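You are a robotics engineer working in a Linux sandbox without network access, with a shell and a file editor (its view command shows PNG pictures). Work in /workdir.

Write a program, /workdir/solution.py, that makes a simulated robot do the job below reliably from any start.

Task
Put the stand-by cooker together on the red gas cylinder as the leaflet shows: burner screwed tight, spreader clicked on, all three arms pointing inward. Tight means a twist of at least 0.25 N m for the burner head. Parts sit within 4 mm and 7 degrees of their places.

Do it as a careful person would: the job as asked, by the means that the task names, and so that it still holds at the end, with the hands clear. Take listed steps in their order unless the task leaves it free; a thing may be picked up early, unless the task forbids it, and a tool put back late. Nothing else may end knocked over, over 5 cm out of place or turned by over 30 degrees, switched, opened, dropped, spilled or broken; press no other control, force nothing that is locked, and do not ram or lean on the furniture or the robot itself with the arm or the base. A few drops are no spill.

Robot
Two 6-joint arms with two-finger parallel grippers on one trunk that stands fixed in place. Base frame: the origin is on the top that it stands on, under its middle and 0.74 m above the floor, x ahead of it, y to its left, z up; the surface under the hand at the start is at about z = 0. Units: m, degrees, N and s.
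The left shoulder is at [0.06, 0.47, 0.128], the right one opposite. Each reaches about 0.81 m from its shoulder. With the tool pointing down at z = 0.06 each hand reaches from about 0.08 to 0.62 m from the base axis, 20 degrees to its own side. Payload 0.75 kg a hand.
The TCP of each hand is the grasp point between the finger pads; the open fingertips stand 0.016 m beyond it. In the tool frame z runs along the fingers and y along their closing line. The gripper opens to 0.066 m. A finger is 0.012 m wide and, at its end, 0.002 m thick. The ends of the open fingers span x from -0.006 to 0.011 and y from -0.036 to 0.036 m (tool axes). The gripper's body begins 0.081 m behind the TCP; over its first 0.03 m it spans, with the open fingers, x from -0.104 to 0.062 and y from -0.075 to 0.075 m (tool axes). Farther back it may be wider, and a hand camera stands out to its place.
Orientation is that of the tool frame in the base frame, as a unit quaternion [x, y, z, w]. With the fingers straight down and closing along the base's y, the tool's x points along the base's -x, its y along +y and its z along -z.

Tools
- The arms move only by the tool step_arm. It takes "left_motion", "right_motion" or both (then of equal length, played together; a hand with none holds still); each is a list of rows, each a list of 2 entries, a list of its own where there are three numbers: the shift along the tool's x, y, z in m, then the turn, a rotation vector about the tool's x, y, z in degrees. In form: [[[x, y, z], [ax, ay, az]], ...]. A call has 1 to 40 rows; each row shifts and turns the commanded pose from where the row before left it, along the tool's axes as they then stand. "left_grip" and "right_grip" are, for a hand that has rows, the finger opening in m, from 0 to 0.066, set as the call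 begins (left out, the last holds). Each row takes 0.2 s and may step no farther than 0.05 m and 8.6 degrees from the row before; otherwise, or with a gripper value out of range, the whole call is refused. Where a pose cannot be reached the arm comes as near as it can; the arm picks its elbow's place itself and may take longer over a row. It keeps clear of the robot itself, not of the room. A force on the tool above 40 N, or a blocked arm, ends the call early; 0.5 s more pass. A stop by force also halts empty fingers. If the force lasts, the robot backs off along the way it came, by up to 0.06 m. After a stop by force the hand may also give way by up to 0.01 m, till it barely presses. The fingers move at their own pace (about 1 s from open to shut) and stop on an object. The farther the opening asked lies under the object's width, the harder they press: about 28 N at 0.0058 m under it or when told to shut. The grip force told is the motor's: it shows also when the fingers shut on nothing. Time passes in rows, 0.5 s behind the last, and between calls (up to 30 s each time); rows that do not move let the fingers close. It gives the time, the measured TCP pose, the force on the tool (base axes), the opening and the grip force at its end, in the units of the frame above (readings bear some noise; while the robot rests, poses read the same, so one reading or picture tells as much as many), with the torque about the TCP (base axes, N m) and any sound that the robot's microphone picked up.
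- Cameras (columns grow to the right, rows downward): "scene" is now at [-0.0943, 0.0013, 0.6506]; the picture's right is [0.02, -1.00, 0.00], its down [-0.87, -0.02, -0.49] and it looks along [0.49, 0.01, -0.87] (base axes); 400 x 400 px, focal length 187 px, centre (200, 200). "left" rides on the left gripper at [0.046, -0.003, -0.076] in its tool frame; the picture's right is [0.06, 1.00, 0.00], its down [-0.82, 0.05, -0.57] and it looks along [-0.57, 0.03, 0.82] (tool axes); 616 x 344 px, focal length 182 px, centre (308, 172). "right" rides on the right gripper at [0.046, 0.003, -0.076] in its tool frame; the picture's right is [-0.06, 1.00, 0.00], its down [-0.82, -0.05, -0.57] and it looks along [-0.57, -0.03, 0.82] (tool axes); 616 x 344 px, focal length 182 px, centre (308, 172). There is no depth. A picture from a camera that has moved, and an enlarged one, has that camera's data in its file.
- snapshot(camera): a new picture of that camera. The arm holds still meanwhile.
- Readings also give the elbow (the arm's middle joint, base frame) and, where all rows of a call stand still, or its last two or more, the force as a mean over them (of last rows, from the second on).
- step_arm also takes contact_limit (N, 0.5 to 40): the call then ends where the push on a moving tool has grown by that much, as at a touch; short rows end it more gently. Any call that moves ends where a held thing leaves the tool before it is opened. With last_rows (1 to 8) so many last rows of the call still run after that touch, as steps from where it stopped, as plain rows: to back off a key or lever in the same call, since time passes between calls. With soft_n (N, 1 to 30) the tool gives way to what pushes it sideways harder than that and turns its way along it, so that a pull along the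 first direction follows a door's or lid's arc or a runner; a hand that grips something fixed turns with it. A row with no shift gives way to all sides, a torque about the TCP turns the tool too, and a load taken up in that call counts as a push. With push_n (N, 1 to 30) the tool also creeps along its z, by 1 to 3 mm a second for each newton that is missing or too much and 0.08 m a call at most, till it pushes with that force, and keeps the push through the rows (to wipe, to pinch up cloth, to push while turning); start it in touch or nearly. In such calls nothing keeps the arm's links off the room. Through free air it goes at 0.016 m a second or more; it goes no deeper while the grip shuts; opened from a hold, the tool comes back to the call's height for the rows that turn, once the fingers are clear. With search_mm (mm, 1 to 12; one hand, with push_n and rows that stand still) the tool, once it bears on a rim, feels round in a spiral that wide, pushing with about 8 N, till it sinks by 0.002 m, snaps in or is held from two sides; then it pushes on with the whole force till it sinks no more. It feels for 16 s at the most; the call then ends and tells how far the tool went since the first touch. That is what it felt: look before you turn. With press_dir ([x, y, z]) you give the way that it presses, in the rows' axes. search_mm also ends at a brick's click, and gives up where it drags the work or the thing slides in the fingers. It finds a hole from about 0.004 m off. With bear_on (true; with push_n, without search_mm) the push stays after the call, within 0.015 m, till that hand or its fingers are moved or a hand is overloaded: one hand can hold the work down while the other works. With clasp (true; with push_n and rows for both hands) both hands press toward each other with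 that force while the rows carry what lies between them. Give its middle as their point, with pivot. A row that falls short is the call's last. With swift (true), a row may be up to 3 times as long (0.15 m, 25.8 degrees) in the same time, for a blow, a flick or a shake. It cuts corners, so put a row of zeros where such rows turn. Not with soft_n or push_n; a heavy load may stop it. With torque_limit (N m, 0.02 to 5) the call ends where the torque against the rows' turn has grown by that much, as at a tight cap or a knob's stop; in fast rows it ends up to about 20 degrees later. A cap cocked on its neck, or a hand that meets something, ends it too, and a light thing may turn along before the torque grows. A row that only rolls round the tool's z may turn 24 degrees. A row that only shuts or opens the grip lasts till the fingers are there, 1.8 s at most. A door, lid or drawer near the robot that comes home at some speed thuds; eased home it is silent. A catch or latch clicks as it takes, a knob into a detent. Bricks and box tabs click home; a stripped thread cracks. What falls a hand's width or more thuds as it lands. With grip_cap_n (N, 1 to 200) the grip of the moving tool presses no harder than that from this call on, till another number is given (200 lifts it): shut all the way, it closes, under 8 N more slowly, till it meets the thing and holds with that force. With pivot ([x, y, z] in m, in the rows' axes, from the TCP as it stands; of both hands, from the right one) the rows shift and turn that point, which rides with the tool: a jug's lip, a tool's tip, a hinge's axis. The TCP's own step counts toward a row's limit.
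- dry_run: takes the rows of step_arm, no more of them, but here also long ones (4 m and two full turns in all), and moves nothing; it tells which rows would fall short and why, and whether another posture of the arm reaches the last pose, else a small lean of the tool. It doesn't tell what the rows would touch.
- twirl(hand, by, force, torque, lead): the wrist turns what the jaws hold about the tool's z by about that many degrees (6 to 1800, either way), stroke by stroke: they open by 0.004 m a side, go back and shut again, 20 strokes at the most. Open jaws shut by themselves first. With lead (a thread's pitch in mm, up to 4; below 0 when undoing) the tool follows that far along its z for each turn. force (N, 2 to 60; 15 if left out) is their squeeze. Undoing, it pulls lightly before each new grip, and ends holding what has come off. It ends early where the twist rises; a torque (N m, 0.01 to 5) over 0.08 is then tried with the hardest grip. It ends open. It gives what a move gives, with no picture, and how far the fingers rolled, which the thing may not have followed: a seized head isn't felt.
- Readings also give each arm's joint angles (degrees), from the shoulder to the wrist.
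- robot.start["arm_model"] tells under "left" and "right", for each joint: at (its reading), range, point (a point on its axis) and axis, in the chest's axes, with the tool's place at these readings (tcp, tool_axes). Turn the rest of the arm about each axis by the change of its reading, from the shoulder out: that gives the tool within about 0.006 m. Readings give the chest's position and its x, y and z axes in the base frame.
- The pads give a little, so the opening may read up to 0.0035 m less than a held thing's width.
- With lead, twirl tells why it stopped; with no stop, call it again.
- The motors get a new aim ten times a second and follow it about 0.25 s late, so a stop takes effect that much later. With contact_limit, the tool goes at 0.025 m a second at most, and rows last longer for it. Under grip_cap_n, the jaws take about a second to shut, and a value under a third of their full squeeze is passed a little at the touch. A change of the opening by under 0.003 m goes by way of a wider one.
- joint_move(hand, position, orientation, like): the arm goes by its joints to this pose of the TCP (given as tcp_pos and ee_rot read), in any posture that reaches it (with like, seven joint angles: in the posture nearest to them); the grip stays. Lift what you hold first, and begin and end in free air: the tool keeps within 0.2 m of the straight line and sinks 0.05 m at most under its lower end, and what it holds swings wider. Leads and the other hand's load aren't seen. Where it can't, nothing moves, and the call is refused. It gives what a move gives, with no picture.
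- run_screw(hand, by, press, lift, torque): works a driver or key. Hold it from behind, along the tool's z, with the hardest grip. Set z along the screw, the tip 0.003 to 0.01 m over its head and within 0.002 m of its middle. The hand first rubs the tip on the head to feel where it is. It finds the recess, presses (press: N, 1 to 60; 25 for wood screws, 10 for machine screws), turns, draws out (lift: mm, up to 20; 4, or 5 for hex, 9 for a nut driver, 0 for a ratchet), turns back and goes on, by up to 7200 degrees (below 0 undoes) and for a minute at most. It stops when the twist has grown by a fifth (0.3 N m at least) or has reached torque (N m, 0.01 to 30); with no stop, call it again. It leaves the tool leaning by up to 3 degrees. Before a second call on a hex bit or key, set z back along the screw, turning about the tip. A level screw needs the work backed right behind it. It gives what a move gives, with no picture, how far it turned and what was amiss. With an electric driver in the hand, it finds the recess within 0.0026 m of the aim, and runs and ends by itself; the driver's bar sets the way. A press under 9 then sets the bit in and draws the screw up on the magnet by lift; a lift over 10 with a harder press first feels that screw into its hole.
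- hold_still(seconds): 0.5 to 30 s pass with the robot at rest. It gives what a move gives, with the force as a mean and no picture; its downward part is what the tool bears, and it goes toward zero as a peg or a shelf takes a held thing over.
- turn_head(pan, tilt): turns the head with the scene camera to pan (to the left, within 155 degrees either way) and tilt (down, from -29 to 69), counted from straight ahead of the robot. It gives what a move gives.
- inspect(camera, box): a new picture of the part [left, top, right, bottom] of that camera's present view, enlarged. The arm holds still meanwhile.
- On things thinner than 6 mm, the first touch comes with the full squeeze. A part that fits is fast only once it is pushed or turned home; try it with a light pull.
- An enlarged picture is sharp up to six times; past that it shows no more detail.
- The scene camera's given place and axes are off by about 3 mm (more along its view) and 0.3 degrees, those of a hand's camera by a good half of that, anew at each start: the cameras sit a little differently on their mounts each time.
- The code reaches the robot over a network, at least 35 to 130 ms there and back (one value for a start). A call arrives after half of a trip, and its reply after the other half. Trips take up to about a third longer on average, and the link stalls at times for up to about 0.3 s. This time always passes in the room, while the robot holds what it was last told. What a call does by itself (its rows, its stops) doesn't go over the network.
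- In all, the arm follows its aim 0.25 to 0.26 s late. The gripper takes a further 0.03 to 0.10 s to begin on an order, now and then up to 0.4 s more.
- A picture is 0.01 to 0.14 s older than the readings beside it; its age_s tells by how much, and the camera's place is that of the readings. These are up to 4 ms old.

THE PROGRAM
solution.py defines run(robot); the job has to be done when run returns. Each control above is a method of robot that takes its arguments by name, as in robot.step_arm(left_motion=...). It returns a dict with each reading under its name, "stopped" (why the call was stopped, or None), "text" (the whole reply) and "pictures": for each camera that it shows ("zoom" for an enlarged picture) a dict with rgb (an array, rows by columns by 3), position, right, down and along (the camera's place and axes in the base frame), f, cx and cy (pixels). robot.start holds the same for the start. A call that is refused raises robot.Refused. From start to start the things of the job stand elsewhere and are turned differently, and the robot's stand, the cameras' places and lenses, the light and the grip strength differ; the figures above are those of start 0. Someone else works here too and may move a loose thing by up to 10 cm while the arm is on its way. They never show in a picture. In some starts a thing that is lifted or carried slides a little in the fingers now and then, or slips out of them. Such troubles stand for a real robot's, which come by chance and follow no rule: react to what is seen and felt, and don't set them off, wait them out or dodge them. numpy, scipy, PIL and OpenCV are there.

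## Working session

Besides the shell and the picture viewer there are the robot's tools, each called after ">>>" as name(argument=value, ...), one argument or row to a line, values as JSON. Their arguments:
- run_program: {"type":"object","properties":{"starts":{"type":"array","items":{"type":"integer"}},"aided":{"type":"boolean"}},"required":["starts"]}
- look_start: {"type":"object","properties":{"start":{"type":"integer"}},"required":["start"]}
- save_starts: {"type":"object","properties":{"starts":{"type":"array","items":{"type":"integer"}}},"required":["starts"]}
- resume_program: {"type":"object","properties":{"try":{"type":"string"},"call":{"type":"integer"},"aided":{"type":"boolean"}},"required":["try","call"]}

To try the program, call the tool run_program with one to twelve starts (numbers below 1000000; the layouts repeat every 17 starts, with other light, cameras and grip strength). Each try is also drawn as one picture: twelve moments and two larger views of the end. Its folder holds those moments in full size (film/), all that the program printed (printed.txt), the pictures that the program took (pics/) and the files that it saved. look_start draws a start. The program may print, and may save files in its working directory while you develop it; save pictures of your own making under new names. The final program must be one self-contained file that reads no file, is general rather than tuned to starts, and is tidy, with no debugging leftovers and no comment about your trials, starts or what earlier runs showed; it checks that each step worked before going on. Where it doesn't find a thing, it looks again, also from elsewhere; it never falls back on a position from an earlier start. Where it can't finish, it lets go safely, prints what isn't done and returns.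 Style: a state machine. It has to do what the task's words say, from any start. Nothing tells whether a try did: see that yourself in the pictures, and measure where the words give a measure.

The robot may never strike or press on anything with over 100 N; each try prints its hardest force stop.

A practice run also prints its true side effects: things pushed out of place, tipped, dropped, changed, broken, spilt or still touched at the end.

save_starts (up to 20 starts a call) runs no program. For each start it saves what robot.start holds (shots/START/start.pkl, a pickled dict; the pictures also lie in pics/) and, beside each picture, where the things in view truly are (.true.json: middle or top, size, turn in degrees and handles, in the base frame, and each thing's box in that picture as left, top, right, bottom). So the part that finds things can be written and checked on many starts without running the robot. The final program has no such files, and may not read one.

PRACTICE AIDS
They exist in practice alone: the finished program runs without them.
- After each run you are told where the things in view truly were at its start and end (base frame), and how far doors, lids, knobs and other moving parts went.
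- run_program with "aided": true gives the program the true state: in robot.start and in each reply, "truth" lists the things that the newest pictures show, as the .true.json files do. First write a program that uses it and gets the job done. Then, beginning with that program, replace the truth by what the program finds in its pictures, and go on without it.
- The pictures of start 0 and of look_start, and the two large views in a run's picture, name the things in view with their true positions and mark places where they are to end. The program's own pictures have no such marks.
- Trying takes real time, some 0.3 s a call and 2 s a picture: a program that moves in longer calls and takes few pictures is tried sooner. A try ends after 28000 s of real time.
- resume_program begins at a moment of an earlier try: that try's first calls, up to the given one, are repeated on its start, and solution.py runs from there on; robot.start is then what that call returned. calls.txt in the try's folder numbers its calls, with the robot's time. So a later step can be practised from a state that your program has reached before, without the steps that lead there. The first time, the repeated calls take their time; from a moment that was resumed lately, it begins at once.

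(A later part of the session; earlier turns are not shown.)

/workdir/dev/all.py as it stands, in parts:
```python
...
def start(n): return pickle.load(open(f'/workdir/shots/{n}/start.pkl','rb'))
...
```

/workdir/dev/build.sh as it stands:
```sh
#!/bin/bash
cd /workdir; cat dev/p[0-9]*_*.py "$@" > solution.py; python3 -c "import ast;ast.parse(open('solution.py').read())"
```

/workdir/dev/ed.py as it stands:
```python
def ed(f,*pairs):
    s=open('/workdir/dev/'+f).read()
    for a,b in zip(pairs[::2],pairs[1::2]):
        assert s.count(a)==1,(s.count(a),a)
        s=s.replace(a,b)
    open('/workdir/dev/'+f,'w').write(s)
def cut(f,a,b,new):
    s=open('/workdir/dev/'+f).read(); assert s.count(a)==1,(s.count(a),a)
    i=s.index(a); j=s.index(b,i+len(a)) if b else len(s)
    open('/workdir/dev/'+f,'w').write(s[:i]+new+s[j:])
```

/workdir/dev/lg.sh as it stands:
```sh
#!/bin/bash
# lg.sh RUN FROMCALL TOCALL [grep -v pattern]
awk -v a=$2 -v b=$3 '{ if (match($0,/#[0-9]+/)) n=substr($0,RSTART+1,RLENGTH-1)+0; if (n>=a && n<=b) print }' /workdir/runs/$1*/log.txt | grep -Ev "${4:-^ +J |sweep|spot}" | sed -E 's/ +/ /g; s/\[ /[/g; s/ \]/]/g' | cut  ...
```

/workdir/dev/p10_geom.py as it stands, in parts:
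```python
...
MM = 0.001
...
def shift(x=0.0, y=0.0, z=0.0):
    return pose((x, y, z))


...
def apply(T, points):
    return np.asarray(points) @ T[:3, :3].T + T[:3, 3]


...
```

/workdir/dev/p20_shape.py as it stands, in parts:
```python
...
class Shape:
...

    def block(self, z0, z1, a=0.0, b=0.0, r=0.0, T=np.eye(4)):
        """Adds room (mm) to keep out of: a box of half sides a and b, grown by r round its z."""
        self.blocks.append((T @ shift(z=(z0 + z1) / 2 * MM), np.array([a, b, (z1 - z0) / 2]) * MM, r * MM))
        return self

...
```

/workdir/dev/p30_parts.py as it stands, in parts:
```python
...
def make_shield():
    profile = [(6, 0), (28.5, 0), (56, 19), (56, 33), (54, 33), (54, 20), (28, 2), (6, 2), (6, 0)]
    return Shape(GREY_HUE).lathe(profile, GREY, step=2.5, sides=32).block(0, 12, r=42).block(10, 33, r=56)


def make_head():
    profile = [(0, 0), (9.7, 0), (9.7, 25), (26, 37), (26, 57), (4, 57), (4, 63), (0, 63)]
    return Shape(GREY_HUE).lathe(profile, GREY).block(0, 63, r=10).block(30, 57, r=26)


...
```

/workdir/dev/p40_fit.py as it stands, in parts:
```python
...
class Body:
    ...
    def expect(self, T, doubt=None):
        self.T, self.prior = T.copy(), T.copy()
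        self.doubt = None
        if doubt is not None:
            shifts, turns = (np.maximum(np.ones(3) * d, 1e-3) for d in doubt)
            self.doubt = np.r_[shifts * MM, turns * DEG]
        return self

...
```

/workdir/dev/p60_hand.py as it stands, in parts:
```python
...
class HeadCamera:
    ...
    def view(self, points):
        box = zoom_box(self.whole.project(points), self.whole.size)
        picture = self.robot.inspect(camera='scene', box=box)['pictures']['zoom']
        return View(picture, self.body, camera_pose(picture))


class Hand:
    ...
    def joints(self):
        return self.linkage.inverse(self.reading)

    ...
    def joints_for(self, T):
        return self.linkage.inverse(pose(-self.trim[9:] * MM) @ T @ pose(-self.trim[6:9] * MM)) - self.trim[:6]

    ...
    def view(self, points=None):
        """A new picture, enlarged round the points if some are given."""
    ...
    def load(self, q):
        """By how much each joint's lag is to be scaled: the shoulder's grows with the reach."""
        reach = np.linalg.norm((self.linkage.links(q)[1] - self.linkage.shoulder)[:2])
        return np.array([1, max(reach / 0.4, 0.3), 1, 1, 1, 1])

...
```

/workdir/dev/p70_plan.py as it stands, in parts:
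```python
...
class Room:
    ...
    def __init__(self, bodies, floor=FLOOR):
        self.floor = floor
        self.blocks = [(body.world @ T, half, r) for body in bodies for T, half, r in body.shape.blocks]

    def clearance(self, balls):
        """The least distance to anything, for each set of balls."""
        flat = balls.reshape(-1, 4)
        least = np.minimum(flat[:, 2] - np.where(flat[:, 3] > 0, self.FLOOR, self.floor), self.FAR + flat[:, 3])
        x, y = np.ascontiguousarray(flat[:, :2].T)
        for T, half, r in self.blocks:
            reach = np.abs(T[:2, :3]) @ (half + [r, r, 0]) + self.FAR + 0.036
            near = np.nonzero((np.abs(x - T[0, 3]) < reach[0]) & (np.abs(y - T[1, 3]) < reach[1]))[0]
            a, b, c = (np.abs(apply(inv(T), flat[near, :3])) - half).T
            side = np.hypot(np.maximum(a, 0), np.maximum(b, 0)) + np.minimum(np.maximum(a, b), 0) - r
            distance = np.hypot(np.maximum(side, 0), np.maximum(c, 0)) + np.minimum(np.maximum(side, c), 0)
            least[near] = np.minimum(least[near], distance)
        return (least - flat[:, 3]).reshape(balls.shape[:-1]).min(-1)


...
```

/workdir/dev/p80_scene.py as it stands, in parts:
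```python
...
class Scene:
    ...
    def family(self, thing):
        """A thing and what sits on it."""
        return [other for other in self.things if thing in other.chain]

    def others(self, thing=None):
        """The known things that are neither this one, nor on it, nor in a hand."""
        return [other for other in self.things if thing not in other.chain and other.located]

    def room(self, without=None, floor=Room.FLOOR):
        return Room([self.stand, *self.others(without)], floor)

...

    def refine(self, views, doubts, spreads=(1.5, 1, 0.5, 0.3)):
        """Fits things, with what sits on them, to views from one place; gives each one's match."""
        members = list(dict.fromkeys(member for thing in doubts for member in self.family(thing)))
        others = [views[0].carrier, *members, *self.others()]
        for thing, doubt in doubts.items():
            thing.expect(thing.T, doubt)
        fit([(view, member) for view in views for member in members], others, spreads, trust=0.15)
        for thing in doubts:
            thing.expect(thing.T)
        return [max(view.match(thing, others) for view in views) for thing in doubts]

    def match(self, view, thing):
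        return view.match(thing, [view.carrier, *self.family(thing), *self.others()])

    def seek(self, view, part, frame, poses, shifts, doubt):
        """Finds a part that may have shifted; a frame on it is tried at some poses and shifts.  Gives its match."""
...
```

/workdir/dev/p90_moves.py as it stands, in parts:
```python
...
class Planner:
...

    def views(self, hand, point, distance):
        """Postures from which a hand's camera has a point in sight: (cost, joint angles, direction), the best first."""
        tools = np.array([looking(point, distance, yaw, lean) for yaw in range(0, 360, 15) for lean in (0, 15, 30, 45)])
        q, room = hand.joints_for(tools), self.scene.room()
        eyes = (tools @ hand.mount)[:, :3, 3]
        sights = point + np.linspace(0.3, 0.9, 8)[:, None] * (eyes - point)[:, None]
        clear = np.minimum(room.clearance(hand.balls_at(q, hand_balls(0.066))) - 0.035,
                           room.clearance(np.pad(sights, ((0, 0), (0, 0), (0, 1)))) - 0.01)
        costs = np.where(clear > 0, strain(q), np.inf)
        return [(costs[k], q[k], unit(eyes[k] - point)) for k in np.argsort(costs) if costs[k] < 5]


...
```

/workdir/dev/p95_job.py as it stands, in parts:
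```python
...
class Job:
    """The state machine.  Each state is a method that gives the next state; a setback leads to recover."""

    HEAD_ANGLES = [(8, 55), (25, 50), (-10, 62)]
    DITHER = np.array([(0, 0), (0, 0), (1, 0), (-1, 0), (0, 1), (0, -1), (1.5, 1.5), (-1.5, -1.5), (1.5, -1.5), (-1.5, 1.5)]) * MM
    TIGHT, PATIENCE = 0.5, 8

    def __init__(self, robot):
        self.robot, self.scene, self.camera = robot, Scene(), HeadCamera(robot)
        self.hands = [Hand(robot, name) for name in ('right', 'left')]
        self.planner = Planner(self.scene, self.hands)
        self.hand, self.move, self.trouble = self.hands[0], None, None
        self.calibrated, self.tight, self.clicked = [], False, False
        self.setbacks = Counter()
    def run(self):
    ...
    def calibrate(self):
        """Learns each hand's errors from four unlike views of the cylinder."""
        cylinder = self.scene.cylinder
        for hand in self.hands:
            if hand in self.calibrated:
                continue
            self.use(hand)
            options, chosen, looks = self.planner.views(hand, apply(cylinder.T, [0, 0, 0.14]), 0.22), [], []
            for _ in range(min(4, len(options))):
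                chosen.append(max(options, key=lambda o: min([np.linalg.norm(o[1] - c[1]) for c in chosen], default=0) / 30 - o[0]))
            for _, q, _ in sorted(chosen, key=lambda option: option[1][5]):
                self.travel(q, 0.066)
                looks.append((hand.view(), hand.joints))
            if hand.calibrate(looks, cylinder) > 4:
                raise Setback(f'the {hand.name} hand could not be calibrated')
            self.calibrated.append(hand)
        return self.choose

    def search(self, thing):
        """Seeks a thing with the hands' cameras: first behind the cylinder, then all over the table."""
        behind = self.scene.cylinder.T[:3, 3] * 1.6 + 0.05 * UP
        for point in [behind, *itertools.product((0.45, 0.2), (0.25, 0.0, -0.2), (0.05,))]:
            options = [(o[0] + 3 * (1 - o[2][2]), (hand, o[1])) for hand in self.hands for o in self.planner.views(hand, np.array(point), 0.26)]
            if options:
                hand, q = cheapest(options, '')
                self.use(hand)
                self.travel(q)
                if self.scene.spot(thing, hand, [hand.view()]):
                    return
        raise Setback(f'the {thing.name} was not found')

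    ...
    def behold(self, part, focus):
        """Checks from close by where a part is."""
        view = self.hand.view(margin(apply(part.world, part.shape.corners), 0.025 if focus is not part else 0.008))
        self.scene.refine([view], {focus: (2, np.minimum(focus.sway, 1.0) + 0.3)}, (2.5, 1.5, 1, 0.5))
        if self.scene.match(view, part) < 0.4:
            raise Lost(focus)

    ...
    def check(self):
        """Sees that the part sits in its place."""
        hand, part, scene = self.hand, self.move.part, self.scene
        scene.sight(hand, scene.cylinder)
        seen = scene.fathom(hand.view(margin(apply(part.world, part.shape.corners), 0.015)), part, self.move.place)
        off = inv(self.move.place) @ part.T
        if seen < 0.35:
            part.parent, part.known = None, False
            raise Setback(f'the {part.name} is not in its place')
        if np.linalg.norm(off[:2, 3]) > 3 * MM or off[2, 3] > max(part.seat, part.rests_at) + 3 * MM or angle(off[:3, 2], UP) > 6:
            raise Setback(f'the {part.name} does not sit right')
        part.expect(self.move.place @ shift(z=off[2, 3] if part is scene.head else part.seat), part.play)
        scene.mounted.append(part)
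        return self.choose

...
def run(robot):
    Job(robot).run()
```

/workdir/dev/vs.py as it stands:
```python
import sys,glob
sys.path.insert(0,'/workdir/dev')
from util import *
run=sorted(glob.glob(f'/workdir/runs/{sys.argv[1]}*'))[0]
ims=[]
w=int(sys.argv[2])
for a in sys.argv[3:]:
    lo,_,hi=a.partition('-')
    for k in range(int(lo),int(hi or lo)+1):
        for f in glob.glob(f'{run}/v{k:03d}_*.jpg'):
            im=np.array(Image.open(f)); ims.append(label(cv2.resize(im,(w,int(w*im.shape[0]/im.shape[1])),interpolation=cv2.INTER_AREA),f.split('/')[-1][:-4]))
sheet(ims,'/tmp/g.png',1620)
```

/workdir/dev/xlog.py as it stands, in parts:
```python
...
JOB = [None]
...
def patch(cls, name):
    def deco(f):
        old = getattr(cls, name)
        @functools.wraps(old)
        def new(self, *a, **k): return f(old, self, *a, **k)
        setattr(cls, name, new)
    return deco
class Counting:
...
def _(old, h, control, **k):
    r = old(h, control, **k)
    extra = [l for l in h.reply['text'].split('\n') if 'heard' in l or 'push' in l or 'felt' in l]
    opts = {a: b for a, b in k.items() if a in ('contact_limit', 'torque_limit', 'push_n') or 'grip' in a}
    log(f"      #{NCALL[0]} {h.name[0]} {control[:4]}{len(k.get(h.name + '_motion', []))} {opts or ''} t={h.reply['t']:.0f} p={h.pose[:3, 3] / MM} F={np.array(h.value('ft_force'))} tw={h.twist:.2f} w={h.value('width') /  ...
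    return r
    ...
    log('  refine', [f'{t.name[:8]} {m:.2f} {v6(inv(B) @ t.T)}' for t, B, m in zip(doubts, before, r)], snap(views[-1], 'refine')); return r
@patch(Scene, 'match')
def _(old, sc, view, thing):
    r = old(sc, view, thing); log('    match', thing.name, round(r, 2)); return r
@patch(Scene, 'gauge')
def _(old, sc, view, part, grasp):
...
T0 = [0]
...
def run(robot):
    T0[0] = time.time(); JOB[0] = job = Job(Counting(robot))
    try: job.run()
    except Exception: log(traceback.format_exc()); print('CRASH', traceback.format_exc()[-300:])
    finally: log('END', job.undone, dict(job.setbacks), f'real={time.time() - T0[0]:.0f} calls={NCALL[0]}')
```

```bash
cd /workdir; dev/lg.sh 024 0 230 "^ +J |sweep|step|refine|match|orient|join" | cut -c1-120 | head -90
```

```text
== survey #0 t=0 real=0
 spot leaflet True [448.2 113.8 -0. -0.1 -1.8 -0.5]
 spot cylinder True [229.4 75.1 -0. 0.3 -0. -0.4]
 spot arm holder True [180.5 -131.2 -0. 0.3 -0.6 91.2]
 spot wind shield True [103.2 268.5 -0. -0.2 0.8 0.]
 spot burner head True [376.6 178.3 2. 0.4 -0.5 0.]
 spot flame spreader True [281.8 254.9 4. 0.2 1.9 0.]
== calibrate #14 t=9 real=29
 calibrated right 0.9 [-0.6 -0.1 0.2 0.9 0. -5.6 0.5 -0.2 -1.1 1.1 4.3 -0.] mount [2. 0.4 -2. -0.1 0. 0.1]
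 calibrated left 1.5 [-1.2 -0.5 -0. 2.7 0.2 -0.8 0.5 -0.3 -1.8 2. 6.5 0.3] mount [-3.4 -0.1 0.2 0. -0.1 0.]
== choose #31 t=71 real=75
== pick #31 t=71 real=75 left wind shield grasp[-55. -0. 36. -127.3 127.3 0.] place[0. 0. 0. -0. -0. -150.]
 sight wind shield [105.4 267.7 1.8 0.2 1.1 -0.] moved [2.2 -0.8 1.8] v009
 gauge 0.68 [-0.9 0. 0.5 0. -0.1 0.] -> [6.4 1.1 0.2 -0.2 -0.9 -0.4] v013
== carry #43 t=101 real=93
 sight cylinder [230.6 75. 0.9 0.3 -0.2 -0.3] moved [1.2 -0.1 0.9] v014
 gauge 0.67 [6.4 1.1 0.2 -0.2 -0.9 -0.4] -> [6.3 1.3 0.4 -0.3 -0.9 -0.4] v015
== mate #47 t=112 real=103 left wind shield grasp[-55. -0. 36. -127.3 127.3 0.] place[0. 0. 0. -0. -0. -140.]
 LOOK [-1.3 -1.4 184.9] tilt [-0.8 -0.4 0.3]
 LOOK [-0.5 -0.2 179.4] tilt [-1.6 -0.2 0.3]
 LOOK [-0.5 0.5 174.6] tilt [-2.1 -0.2 0.2]
== lower #59 t=123 real=114
 LOOK [0.2 0.2 165.5] tilt [-0.3 -0.2 0.]
 LOOK [0.4 0.4 159.5] tilt [-0.1 -0.1 -0.]
== release #65 t=128 real=120
== check #67 t=132 real=122
 sight cylinder [229.6 75.9 0.9 0.7 -0.3 -0.2] moved [-0.4 0.9 -1.] v021
 fathom 0.74 [-0.3 0.3 161.3 0.7 0.5 -0.] v022
!! check Setback('the wind shield does not sit right')
== recover #69 t=132 real=125
== survey #71 t=137 real=127
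 spot leaflet True [448.1 114.2 -0. -0. -1.7 -0.5]
 spot cylinder True [230.7 75.6 -0. 0.9 -1.1 -1.7]
 spot arm holder True [180.5 -131.3 0. 0.3 -0.5 91.2]
 spot burner head True [375.2 177.5 2. -0.6 1.5 -0.]
 spot flame spreader True [281.7 254.9 4. 0.4 2.6 0.]
== calibrate #81 t=141 real=138
== choose #81 t=141 real=138
== pick #81 t=141 real=138 left wind shield grasp[-55. -0. 36. -127.3 127.3 0.] place[0. 0. 0. 0. 0. -20.]
 sight cylinder [228.8 75.1 -2.8 -0.1 0.5 -1.4] moved [-1.9 -0.5 -2.8] v023
 gauge 0.66 [-0.8 0. -0.7 -0. -0.6 -0.] -> [-0.6 0.7 -0.7 -0.3 -0.3 0.] v026
== carry #91 t=164 real=151
 sight cylinder [229.1 75. 0.7 0.2 0.2 -0.6] moved [-0.7 -1. 2.4] v027
 gauge 0.69 [-0.6 0.7 -0.7 -0.3 -0.3 0.] -> [-0.8 1. -0.9 -0.5 -0.1 -0.] v028
== mate #95 t=180 real=164 left wind shield grasp[-55. -0. 36. -127.3 127.3 0.] place[0. 0. 0. 0. 0. -20.]
 LOOK [-1.9 -0.9 185.6] tilt [-0.3 0.2 0.1]
 LOOK [-0.1 0.6 181.4] tilt [0.2 0.5 0.4]
 LOOK [-0.6 -0.9 172.1] tilt [1. 1.2 0.4]
== lower #109 t=195 real=178
 LOOK [0.3 0.1 161.7] tilt [0.2 -0.1 0.1]
== release #112 t=197 real=181
== check #114 t=201 real=183
 sight cylinder [229.2 74.1 0.9 -0.2 0.3 -0.3] moved [-0.7 -1.2 -0.1] v033
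 fathom 0.68 [-0.3 -0.2 158.8 -0.6 0.5 -0.] v034
== choose #116 t=201 real=186
== pick #116 t=201 real=186 left burner head grasp[-0. 0. 52. 0. 180. 0.] place[0. 0. 0. -0. -0. -150.]
 sight burner head [378.2 178. 3.5 -0.5 0.4 0.] moved [2.9 0.5 1.5] v035
 gauge 0.63 [0. -0. -1.8 -0. 0.1 0.] -> [-0.6 0.2 -2. 0.2 -0. -0.] v038
== carry #127 t=225 real=201
!! carry Setback('the burner head cannot be brought to its place')
== recover #127 t=225 real=201
== survey #128 t=228 real=203
 spot leaflet True [448.2 114.1 -0. -0.1 -1.7 -0.5]
 spot cylinder True [229.6 74.8 -0. 0.1 -0.1 -0.4]
 spot arm holder True [180.5 -131.3 0. 0.3 -0.5 91.2]
 spot flame spreader True [281.6 254.9 4. 0.3 2.7 0.]
== calibrate #137 t=235 real=218
== choose #137 t=235 real=218
== carry #137 t=235 real=218
 sight cylinder [229.1 74. 1.2 -0.2 0.2 -0.5] moved [-0.6 -0.7 1.2] v039
 gauge 0.53 [-0.6 0.2 -2. 0.2 -0. -0.] -> [-0.7 0.2 -1.8 0.4 0.4 -0.] v040
== mate #141 t=248 real=224 left burner head grasp[-0. 0. 52. 0. 180. 0.] place[0. 0. 0. 0. 0. -20.]
 LOOK [-2. -0.3 184.5] tilt [0.2 0.1 -0.1]
 LOOK [-0.1 0.5 180.5] tilt [0.5 0.2 0.1]
 LOOK [0.5 -0.6 174.8] tilt [1. 0.6 0.]
== lower #152 t=258 real=234
 LOOK [-0.1 -0.3 167.7] tilt [0.1 -0.2 0.1]
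== release #155 t=260 real=238
== check #157 t=264 real=239
 sight cylinder [229.3 75. 1.4 0.1 0.1 -0.5] moved [0.8 0.8 0.] v045
 fathom 0.57 [-0.4 0. 167.6 0.1 0. 0.] v046
== choose #159 t=264 real=242
== screw #159 t=264 real=242
 sight cylinder [229.6 75.1 1.7 0.3 0.1 -0.6] moved [0.3 0.2 0.4] v047
== tighten #202 t=404 real=348
== choose #208 t=412 real=355
!! choose Setback('no hand can take the flame spreader to its place')
== recover #208 t=412 real=355
== survey #210 t=416 real=357
 spot leaflet True [448.2 114.3 -0. -0. -1.8 -0.5]
```

```bash
cd /workdir; dev/lg.sh 024 159 208 "^ +J |sweep|orient|join" | cut -c1-150
```

```text
== choose #159 t=264 real=242
== screw #159 t=264 real=242
 #160 l step20 {'left_grip': 0.066} t=270 p=[230.6 73.6 270.1] F=[-1. 2.2 0.] tw=-0.04 w=65.9 
 sight cylinder [229.6 75.1 1.7 0.3 0.1 -0.6] moved [0.3 0.2 0.4] v047
 #162 l step5 t=273 p=[230.3 74.5 274.4] F=[-1.2 5.1 -3.8] tw=-0.06 w=65.9 
 #163 l step8 {'contact_limit': 18} t=276 p=[229.1 74.5 246.1] F=[4.4 -9.2 4.4] tw=-0.01 w=65.9 
 refine ['cylinder 0.67 [-0.2 -0. 0.5 -0.1 0.1 0.]'] v048
 match burner head 0.44
 #165 l step7 {'contact_limit': 18} t=278 p=[230.2 74.9 227.5] F=[4.1 -8.9 3.3] tw=-0.01 w=65.9 
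 refine ['cylinder 0.66 [-0.4 0.2 -0.1 0.1 0.2 0.]'] v049
 match burner head 0.6
 #167 l step5 t=280 p=[230.9 74.3 221.6] F=[-0.5 1.6 -0.4] tw=0.01 w=65.9 
 refine ['cylinder 0.67 [0.2 0.3 -0.1 0. -0. -0.]'] v050
 match burner head 0.6
 #169 l step1 {'left_grip': 0} t=282 p=[230.2 74. 221.4] F=[-0.2 0.8 1.2] tw=-0.04 w=50.3 
 #170 l step40 {'torque_limit': 0.2} t=295 p=[230.1 75.2 219.9] F=[-3. 3.9 1.2] tw=0.07 w=50.3 
 #171 l step9 {'torque_limit': 0.2} t=298 p=[230.1 74.7 219.7] F=[-2. 4.5 -0.2] tw=0.04 w=50.2 
 #172 l step1 {'left_grip': 0.066} t=299 p=[230.3 74.4 219.6] F=[-0.6 0.1 1.7] tw=0.04 w=66.1 
 #173 l step40 t=307 p=[229.1 76.9 216.9] F=[1. -1.8 1.1] tw=-0.01 w=66.1 
 #174 l step10 t=310 p=[229.1 74.5 220.7] F=[-0.2 0.9 -1.] tw=0.03 w=66.1 
 refine ['cylinder 0.63 [-0.1 0.2 0. -0. 0. -0.]'] v051
 match burner head 0.6
 #176 l step5 t=312 p=[230.2 75.1 219.7] F=[3.8 -9.8 2.6] tw=-0.00 w=66.1 
 #177 l step1 {'left_grip': 0} t=313 p=[229.6 75.5 219.7] F=[0.5 -3.3 -0.1] tw=0.02 w=50.9 
 #178 l step40 {'torque_limit': 0.2} t=325 p=[229.1 75. 217.9] F=[2.8 -5.6 1.5] tw=0.05 w=50.9 
 #179 l step9 {'torque_limit': 0.2} t=327 p=[229. 75.4 217.7] F=[4.6 -10.4 2.2] tw=0.05 w=50.9 
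 #180 l step1 {'left_grip': 0.066} t=328 p=[228.2 75.1 217.9] F=[2.6 -7.7 1.] tw=0.01 w=65.9 
 #181 l step40 t=337 p=[228.8 76.9 219.] F=[1.7 -4.5 0.7] tw=-0.04 w=65.9 
 #182 l step10 t=339 p=[227.1 77.4 221.9] F=[-0.6 1.4 -4.7] tw=-0.03 w=65.9 
 refine ['cylinder 0.66 [-0.3 0.7 0. 0.2 0.1 0.]'] v052
 match burner head 0.59
 #184 l step6 t=341 p=[228.5 74. 220.9] F=[-2.9 8.6 -3.5] tw=-0.02 w=65.9 
 #185 l step1 {'left_grip': 0} t=343 p=[229.9 73.9 220.8] F=[-3.1 7. -0.6] tw=0.00 w=50.6 
 #186 l step40 {'torque_limit': 0.2} t=352 p=[230.4 74.6 219.5] F=[-3.9 11.4 -1.] tw=0.03 w=50.5 
 #187 l step9 {'torque_limit': 0.2} t=354 p=[230.3 73.9 219.3] F=[1.2 -2.6 12.1] tw=0.08 w=50.5 
 #188 l step1 {'left_grip': 0.066} t=355 p=[230.3 72.9 218.9] F=[0.4 -1.7 4.5] tw=0.02 w=65.6 
 #189 l step40 t=364 p=[227.6 74. 220.2] F=[-1.3 2.1 0.5] tw=-0.01 w=65.6 
 #190 l step10 t=366 p=[228.7 72.2 220.9] F=[-3.1 8.7 -3.8] tw=-0.03 w=65.6 
 refine ['cylinder 0.64 [-0.2 0.2 -0.2 -0. 0.1 -0.1]'] v053
 match burner head 0.59
 #192 l step5 t=368 p=[229.5 73.5 220.4] F=[4.6 -9.2 2.7] tw=0.01 w=65.6 
 #193 l step1 {'left_grip': 0} t=370 p=[229.6 74.9 220.6] F=[-1. -1.5 -1.6] tw=0.06 w=50.4 
 #194 l step40 {'torque_limit': 0.2} t=379 p=[229.6 75. 219.5] F=[-1.1 3. -0.2] tw=0.03 w=50.3 
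 #195 l step9 {'torque_limit': 0.2} t=382 p=[229.6 74.8 219.3] F=[4.5 -10.8 1.7] tw=0.09 w=50.3 
 #196 l step1 {'left_grip': 0.066} t=383 p=[229.2 74.8 220.5] F=[3.1 -8. 0.] tw=0.02 w=66.3 
 #197 l step40 t=391 p=[227.8 76.9 222.5] F=[3.3 -7. 0.9] tw=-0.03 w=66.3 
 #198 l step10 t=394 p=[227.9 75.8 222.3] F=[-2.8 8.1 -4.2] tw=-0.03 w=66.3 
 refine ['cylinder 0.66 [-0.4 -0.2 0.4 0.1 0.1 0.1]'] v054
 match burner head 0.48
 #200 l step5 t=396 p=[229.5 74.1 220.1] F=[-2.6 7.7 -4.2] tw=-0.01 w=66.3 
 #201 l step1 {'left_grip': 0} t=397 p=[229.8 74.1 220.1] F=[-4.2 9.4 0.4] tw=-0.01 w=51.1 
 #202 l step40 {'torque_limit': 0.2} t=404 p=[229.4 75.8 219.4] F=[-0.4 4.1 0.6] tw=-0.37 w=51.0 stopped in row 28 (left hand): the torque grew by the
== tighten #202 t=404 real=348
 #203 l step4 t=405 p=[229.4 75.8 219.4] F=[0.8 -1.1 -0.4] tw=0.02 w=51.0 
 #204 l step4 t=406 p=[229.4 75.8 219.4] F=[1. -3.7 1.6] tw=0.26 w=51.0 
 #205 l step4 t=408 p=[229.4 75.9 219.4] F=[2.4 -8.8 7.4] tw=0.48 w=51.0 
 #206 l step4 t=409 p=[229.4 75.9 219.3] F=[2.4 -11. 6.2] tw=0.52 w=51.0 
 #207 l step1 {'left_grip': 0.066} t=410 p=[229.2 76.2 218.7] F=[3.2 -6.4 2.8] tw=0.04 w=66.2 
 #208 l step9 t=412 p=[229. 77.7 272.7] F=[-3.6 8.6 -6.1] tw=-0.02 w=66.2 
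== choose #208 t=412 real=355
!! choose Setback('no hand can take the flame spreader to its place')
== recover #208 t=412 real=355
```

```bash
cd /workdir/dev; python3 - <<'EOF'
from ed import *
ed('p20_shape.py',"""    def block(self, z0, z1, a=0.0, b=0.0, r=0.0, T=np.eye(4)):
        \"\"\"Adds room (mm) to keep out of: a box of half sides a and b, grown by r round its z.\"\"\"
        self.blocks.append((T @ shift(z=(z0 + z1) / 2 * MM), np.array([a, b, (z1 - z0) / 2]) * MM, r * MM))""",
"""    def block(self, z0, z1, a=0.0, b=0.0, r=0.0, T=np.eye(4), wall=np.inf):
        \"\"\"Adds room (mm) to keep out of: a box of half sides a and b, grown by r round its z; solid, or just a wall.\"\"\"
        self.blocks.append((T @ shift(z=(z0 + z1) / 2 * MM), np.array([a, b, (z1 - z0) / 2]) * MM, r * MM, wall * MM))""")
ed('p70_plan.py',"[(body.world @ T, half, r) for body in bodies for T, half, r in body.shape.blocks]","[(body.world @ T, *sizes) for body in bodies for T, *sizes in body.shape.blocks]",
"for T, half, r in self.blocks:","for T, half, r, wall in self.blocks:",
"            distance = np.hypot(","            side = np.maximum(side, -side - wall)\n            distance = np.hypot(")
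ed('p30_parts.py',".block(0, 12, r=42).block(10, 33, r=56)",".block(0, 12, r=42).block(10, 33, r=56, wall=4)",
".block(0, 63, r=10).block(30, 57, r=26)",".block(0, 63, r=4).block(0, 30, r=12).block(30, 57, r=24)")
ed('p80_scene.py',"    def match(self, view, thing):\n        return view.match(thing, [view.carrier, *self.family(thing), *self.others()])\n\n","",
"""    def refine(self, views, doubts, spreads=(1.5, 1, 0.5, 0.3)):
        \"\"\"Fits things, with what sits on them, to views from one place; gives each one's match.\"\"\"""","""    def refine(self, views, doubts, spreads=(1.2, 0.8, 0.5, 0.3)):
        \"\"\"Fits things, with what sits on them, to views from one place; gives the best match in each one's family.\"\"\"""",
"[max(view.match(thing, others) for view in views) for thing in doubts]","[max(view.match(member, others) for view in views for member in self.family(thing)) for thing in doubts]")
ed('p95_job.py',"""        self.scene.refine([view], {focus: (2, np.minimum(focus.sway, 1.0) + 0.3)}, (2.5, 1.5, 1, 0.5))
        if self.scene.match(view, part) < 0.4:
""","""        if self.scene.refine([view], {focus: (2, np.minimum(focus.sway, 1.0) + 0.3)}, (2, 1.2, 0.8, 0.5))[0] < 0.4:
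""","max(part.seat, part.rests_at) + 3 * MM","max(part.seat, part.rests_at) + 5 * MM","TIGHT, PATIENCE = 0.5, 8","TIGHT, PATIENCE = 0.55, 8")
cut('xlog.py',"@patch(Scene, 'match')","@patch(Scene, 'gauge')","")
ed('xlog.py',"    try: job.run()\n","""    for name in globals().get('RESUME', ()):
        part = getattr(job.scene, name); part.parent = job.scene.cylinder; part.expect(shift(z=part.seat), part.play); job.scene.mounted.append(part)
        job.tight |= name == 'head'
    try: job.run()
""","tw={h.twist:.2f}","tw={h.twist:.2f} r={h.joints[5]:.1f}")
EOF
echo "RESUME = ('shield', 'head')" > xres.py; ./build.sh dev/xlog.py dev/xres.py; sed -n 205,214p ../runs/024_start15/calls.txt | cut -c1-100
```

```text
205 407.7 s step_arm
206 409.1 s step_arm
207 410.1 s step_arm
208 412.5 s step_arm
209 413.4 s step_arm
210 416.1 s step_arm
211 416.9 s joint_move
212 421.3 s step_arm
213 422.4 s turn_head
214 422.4 s snapshot
```

>>> resume_program(
  try="024_start15",
  call=208,
  aided=true,
)

```text
start 15: the program crashed; ended at 412 s after 0 calls; force stops 0; side effects: none; picture: runs/025_start15/film.png
truly, at the start (base frame, m): small gas cylinder middle [0.227, 0.068, 0.089], turned -91.0 degrees; wind shield middle [0.102, 0.261, 0.017], turned -86.0 degrees; pot support arm middle [0.122, -0.119, 0.073], turned -89.0 degrees; pot support arm middle [0.177, -0.118, 0.073], turned -89.0 degrees; pot support arm middle [0.232, -0.117, 0.073], turned -89.0 degrees; burner head middle [0.375, 0.171, 0.032], turned 52.0 degrees; flame spreader middle [0.277, 0.246, 0.014], turned 105.0 degrees; burner board middle [0.344, 0.231, 0.011], turned -87.0 degrees; arm holder middle [0.177, -0.122, 0.026], turned -89.0 degrees; stand-by cooker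 leaflet middle [0.537, 0.095, 0.133], turned -90.0 degrees; fresh quail egg middle [0.2, -0.255, 0.023], turned 139.0 degrees; fresh quail egg middle [0.15, -0.255, 0.023], turned 127.0 degrees; fresh quail egg middle [0.2, -0.305, 0.023], turned -177.0 degrees; upper egg tier middle [0.345, -0.295, 0.01], turned -90.0 degrees; fresh quail egg middle [0.15, -0.305, 0.023], turned 49.0 degrees; pulp egg holder middle [0.175, -0.305, 0.007], turned -90.0 degrees
truly, at the end (base frame, m): small gas cylinder middle [0.226, 0.069, 0.089], turned -91.0 degrees; wind shield middle [0.227, 0.069, 0.175], turned 99.0 degrees; pot support arm middle [0.122, -0.119, 0.073], turned -89.0 degrees; pot support arm middle [0.177, -0.118, 0.073], turned -89.0 degrees; pot support arm middle [0.232, -0.117, 0.073], turned -89.0 degrees; burner head middle [0.226, 0.069, 0.192], turned -159.0 degrees; flame spreader middle [0.277, 0.246, 0.014], turned 105.0 degrees; fresh quail egg middle [0.2, -0.355, 0.023], turned -147.0 degrees; egg rack base middle [0.24, -0.51, 0.016], turned -90.0 degrees; fresh quail egg middle [0.15, -0.355, 0.023], turned 5.0 degrees; arm holder middle [0.177, -0.122, 0.026], turned -89.0 degrees; burner board middle [0.344, 0.231, 0.011], turned -87.0 degrees; fresh quail egg middle [0.2, -0.305, 0.023], turned -177.0 degrees; fresh quail egg middle [0.15, -0.305, 0.023], turned 49.0 degrees; stand-by cooker leaflet middle [0.537, 0.095, 0.133], turned -90.0 degrees; pulp egg holder middle [0.175, -0.305, 0.007], turned -90.0 degrees
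Traceback (most recent call last):
  File "solution.py", line 1850, in run
    T0[0] = time.time(); JOB[0] = job = Job(Counting(robot))
                                        ~~~^^^^^^^^^^^^^^^^^
  File "solution.py", line 1409, in __init__
    self.hands = [Hand(robot, name) for name in ('right', 'left')]
                  ~~~~^^^^^^^^^^^^^
  File "solution.py", line 761, in __init__
    self.picture = robot.start['pictures'][name]
                   ~~~~~~~~~~~~~~~~~~~~~~~^^^^^^
KeyError: 'right'
```

```bash
cd /workdir/dev; python3 - <<'EOF'
from ed import *
ed('xlog.py',"    T0[0] = time.time(); JOB[0] = job = Job(Counting(robot))\n","""    robot = Counting(robot)
    if 'RESUME' in globals():
        robot.start = dict(robot.start, pictures={c: robot.snapshot(camera=c)['pictures'][c] for c in ('left', 'right')})
        if 'arm_model' not in robot.start: robot.start['arm_model'] = pickle.load(open('/workdir/shots/15/start.pkl', 'rb'))['arm_model']
    T0[0] = time.time(); JOB[0] = job = Job(robot)
""")
EOF
./build.sh dev/xlog.py dev/xres.py
```

```text
(no output)
```

>>> resume_program(
  try="024_start15",
  call=208,
  aided=true,
)

```text
start 15: the program ran to its end; ended at 435 s after 14 calls; force stops 0; side effects: none; picture: runs/026_start15/film.png
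truly, at the start (base frame, m): small gas cylinder middle [0.227, 0.068, 0.089], turned -91.0 degrees; wind shield middle [0.102, 0.261, 0.017], turned -86.0 degrees; pot support arm middle [0.122, -0.119, 0.073], turned -89.0 degrees; pot support arm middle [0.177, -0.118, 0.073], turned -89.0 degrees; pot support arm middle [0.232, -0.117, 0.073], turned -89.0 degrees; burner head middle [0.375, 0.171, 0.032], turned 52.0 degrees; flame spreader middle [0.277, 0.246, 0.014], turned 105.0 degrees; burner board middle [0.344, 0.231, 0.011], turned -87.0 degrees; arm holder middle [0.177, -0.122, 0.026], turned -89.0 degrees; stand-by cooker leaflet middle [0.537, 0.095, 0.133], turned -90.0 degrees; fresh quail egg middle [0.2, -0.255, 0.023], turned 139.0 degrees; fresh quail egg middle [0.15, -0.255, 0.023], turned 127.0 degrees; fresh quail egg middle [0.2, -0.305, 0.023], turned -177.0 degrees; upper egg tier middle [0.345, -0.295, 0.01], turned -90.0 degrees; fresh quail egg middle [0.15, -0.305, 0.023], turned 49.0 degrees; pulp egg holder middle [0.175, -0.305, 0.007], turned -90.0 degrees
truly, at the end (base frame, m): small gas cylinder middle [0.226, 0.069, 0.089], turned -91.0 degrees; wind shield middle [0.227, 0.069, 0.175], turned 99.0 degrees; pot support arm middle [0.122, -0.119, 0.073], turned -89.0 degrees; pot support arm middle [0.177, -0.118, 0.073], turned -89.0 degrees; pot support arm middle [0.232, -0.117, 0.073], turned -89.0 degrees; burner head middle [0.226, 0.069, 0.192], turned -159.0 degrees; flame spreader middle [0.277, 0.246, 0.014], turned 105.0 degrees; fresh quail egg middle [0.2, -0.355, 0.023], turned -147.0 degrees; egg rack base middle [0.24, -0.51, 0.016], turned -90.0 degrees; fresh quail egg middle [0.15, -0.355, 0.023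], turned 5.0 degrees; napkin middle [0.321, 0.456, 0.017], its own corners [[0.394, 0.546, 0.005], [0.231, 0.554, 0.005], [0.228, 0.359, 0.005], [0.42, 0.359, 0.031]], 43% lying open; fresh quail egg middle [0.2, -0.305, 0.023], turned -177.0 degrees; fresh quail egg middle [0.15, -0.305, 0.023], turned 49.0 degrees; washing tray middle [0.323, 0.555, 0.02], turned -90.0 degrees; pulp egg holder middle [0.175, -0.305, 0.007], turned -90.0 degrees; fresh quail egg middle [0.2, -0.255, 0.023], turned 139.0 degrees
CRASH ([(view, fingers) for view, _ in looks], spreads=(3, 2, 1.5, 1, 0.5, 0.3))
    ~~~^^^^^^^^^^^^^^^^^^^^^^^^^^^^^^^^^^^^^^^^^^^^^^^^^^^^^^^^^^^^^^^^^^^^^^^^^^
  File "solution.py", line 536, in fit
    doubts = np.concatenate([b.doubt for b in free])
ValueError: need at least one array to concatenate
```

```bash
cd /workdir/dev; python3 - <<'EOF'
from ed import *
ed('p90_moves.py',"def views(self, hand, point, distance):","def views(self, hand, thing, point, distance):",
"""        q, room = hand.joints_for(tools), self.scene.room()
        eyes = (tools @ hand.mount)[:, :3, 3]
""","""        q, eyes = hand.joints_for(tools), (tools @ hand.mount)[:, :3, 3]
""","np.minimum(room.clearance(hand.balls_at","np.minimum(self.scene.room().clearance(hand.balls_at",
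"                           room.clearance(np.pad","                           self.scene.room(thing).clearance(np.pad")
ed('p95_job.py',"self.planner.views(hand, apply(","self.planner.views(hand, cylinder, apply(","self.planner.views(hand, np.array","self.planner.views(hand, thing, np.array",
"if hand.calibrate(looks, cylinder) > 4:","if len(looks) < 3 or hand.calibrate(looks, cylinder) > 4:")
EOF
./build.sh dev/xlog.py dev/xres.py
```

```text
(no output)
```

>>> resume_program(
  try="024_start15",
  call=208,
  aided=true,
)

```text
start 15: the program ran to its end; ended at 573 s after 70 calls; force stops 0; side effects: none; picture: runs/027_start15/film.png
truly, at the start (base frame, m): small gas cylinder middle [0.227, 0.068, 0.089], turned -91.0 degrees; wind shield middle [0.102, 0.261, 0.017], turned -86.0 degrees; pot support arm middle [0.122, -0.119, 0.073], turned -89.0 degrees; pot support arm middle [0.177, -0.118, 0.073], turned -89.0 degrees; pot support arm middle [0.232, -0.117, 0.073], turned -89.0 degrees; burner head middle [0.375, 0.171, 0.032], turned 52.0 degrees; flame spreader middle [0.277, 0.246, 0.014], turned 105.0 degrees; burner board middle [0.344, 0.231, 0.011], turned -87.0 degrees; arm holder middle [0.177, -0.122, 0.026], turned -89.0 degrees; stand-by cooker leaflet middle [0.537, 0.095, 0.133], turned -90.0 degrees; fresh quail egg middle [0.2, -0.255, 0.023], turned 139.0 degrees; fresh quail egg middle [0.15, -0.255, 0.023], turned 127.0 degrees; fresh quail egg middle [0.2, -0.305, 0.023], turned -177.0 degrees; upper egg tier middle [0.345, -0.295, 0.01], turned -90.0 degrees; fresh quail egg middle [0.15, -0.305, 0.023], turned 49.0 degrees; pulp egg holder middle [0.175, -0.305, 0.007], turned -90.0 degrees
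truly, at the end (base frame, m): small gas cylinder middle [0.226, 0.069, 0.089], turned -91.0 degrees; wind shield middle [0.227, 0.069, 0.175], turned 99.0 degrees; pot support arm middle [0.122, -0.119, 0.073], turned -89.0 degrees; pot support arm middle [0.177, -0.118, 0.073], turned -89.0 degrees; pot support arm middle [0.232, -0.117, 0.073], turned -89.0 degrees; burner head middle [0.226, 0.069, 0.192], turned -159.0 degrees; flame spreader middle [0.277, 0.246, 0.014], turned 105.0 degrees; fresh quail egg middle [0.2, -0.355, 0.023], turned -147.0 degrees; egg rack base middle [0.24, -0.51, 0.016], turned -90.0 degrees; fresh quail egg middle [0.15, -0.355, 0.023], turned 5.0 degrees; napkin middle [0.321, 0.456, 0.017], its own corners [[0.394, 0.546, 0.005], [0.231, 0.554, 0.005], [0.228, 0.359, 0.005], [0.42, 0.359, 0.031]], 43% lying open; fresh quail egg middle [0.2, -0.305, 0.023], turned -177.0 degrees; fresh quail egg middle [0.15, -0.305, 0.023], turned 49.0 degrees; washing tray middle [0.323, 0.555, 0.02], turned -90.0 degrees; pulp egg holder middle [0.175, -0.305, 0.007], turned -90.0 degrees; fresh quail egg middle [0.2, -0.255, 0.023], turned 139.0 degrees
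calibrate: the right hand could not be calibrated
calibrate: the right hand could not be calibrated
calibrate: the left hand could not be calibrated
Not done: flame spreader clicked on, arm 1 in its socket, arm 2 in its socket, arm 3 in its socket
```

```bash
cd /workdir; dev/lg.sh 027 0 230 "^ +J |sweep|step|refine|match|join" | cut -c1-140 | grep -E "orient|calibrated|spot cyl"; python3 dev/vs.py 027 400 1-4 9-16
```

```text
 spot cylinder True [229.2 75.6 -0. 0.2 0. -1.]
 orient 0.54 [-0.9 -7.5 -1.5 -0.7 -1.1 -5.1] v001
 orient 0.49 [-1.6 2. -1.1 0.6 0.6 0.1] v002
 orient 0.5 [6.5 -0.7 -0.1 -1. -3.7 2.4] v003
 orient 0.39 [-1.7 3.6 7.4 0.9 1.3 -3.1] v004
 calibrated right 7.7 [1. 0.1 -1.1 0.8 0.3 -3.3 1.6 0.1 3.6 14.6 -5.8 -2.8] mount [1.6 0.4 -2. -0. 0.1 0.]
!! calibrate Setback('the right hand could not be calibrated')
 spot cylinder True [229.3 75.5 -0. 0.1 -0. -0.9]
 orient 0.47 [1.8 -3.4 -1.6 -0.7 -1.8 -1.1] v005
 orient 0.47 [11.6 0.7 -1.6 -0.2 -8.4 3.8] v006
 orient 0.41 [-8.6 -2.7 -1.8 4.8 4.6 -2.3] v007
 orient 0.38 [3. -0.2 -6.5 6.9 -5.2 -0.5] v008
 calibrated right inf [3.1 1.7 -3.1 3.7 -2.1 -1.5 3.4 1.9 6.7 31.8 -30.9 -8.] mount [1.6 0.4 -2. -0. 0.1 0.]
!! calibrate Setback('the right hand could not be calibrated')
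 spot cylinder True [229.3 75.5 -0. 0.1 -0. -0.9]
 orient 0.47 [-5.1 -1.9 -4.9 -0.1 2.9 -0.2] v009
 orient 0.51 [1. 1.9 1.3 -0. -0.4 0.2] v010
 orient 0.51 [0.2 0.6 1. 0.4 0.3 -0.2] v011
 orient 0.4 [-6.1 -2.7 -0.6 -0.8 2.7 1.1] v012
 calibrated right 1.2 [-0.9 0.1 -0. 1.4 0.1 -5.7 0.3 0.3 -0.5 0.6 3.2 -0.4] mount [1.6 0.4 -2. -0. 0.1 0.]
 orient 0.29 [-3.8 -6. -6.4 -2.3 -0.6 0.2] v013
 orient 0.38 [11.1 0.1 -6.9 2.3 -2.5 0.4] v014
 orient 0.43 [3.8 3.8 -8.3 0.7 -2.3 -2.5] v015
 orient 0.38 [-0.5 8.4 -4.2 0.8 2.3 -0.2] v016
 calibrated left inf [0. 0. 0. 0. 0. 0. 0. 0. 0. 0. 0. 0.] mount [-4. 0.5 0.1 0.1 -0.1 -0.1]
!! calibrate Setback('the left hand could not be calibrated')
```

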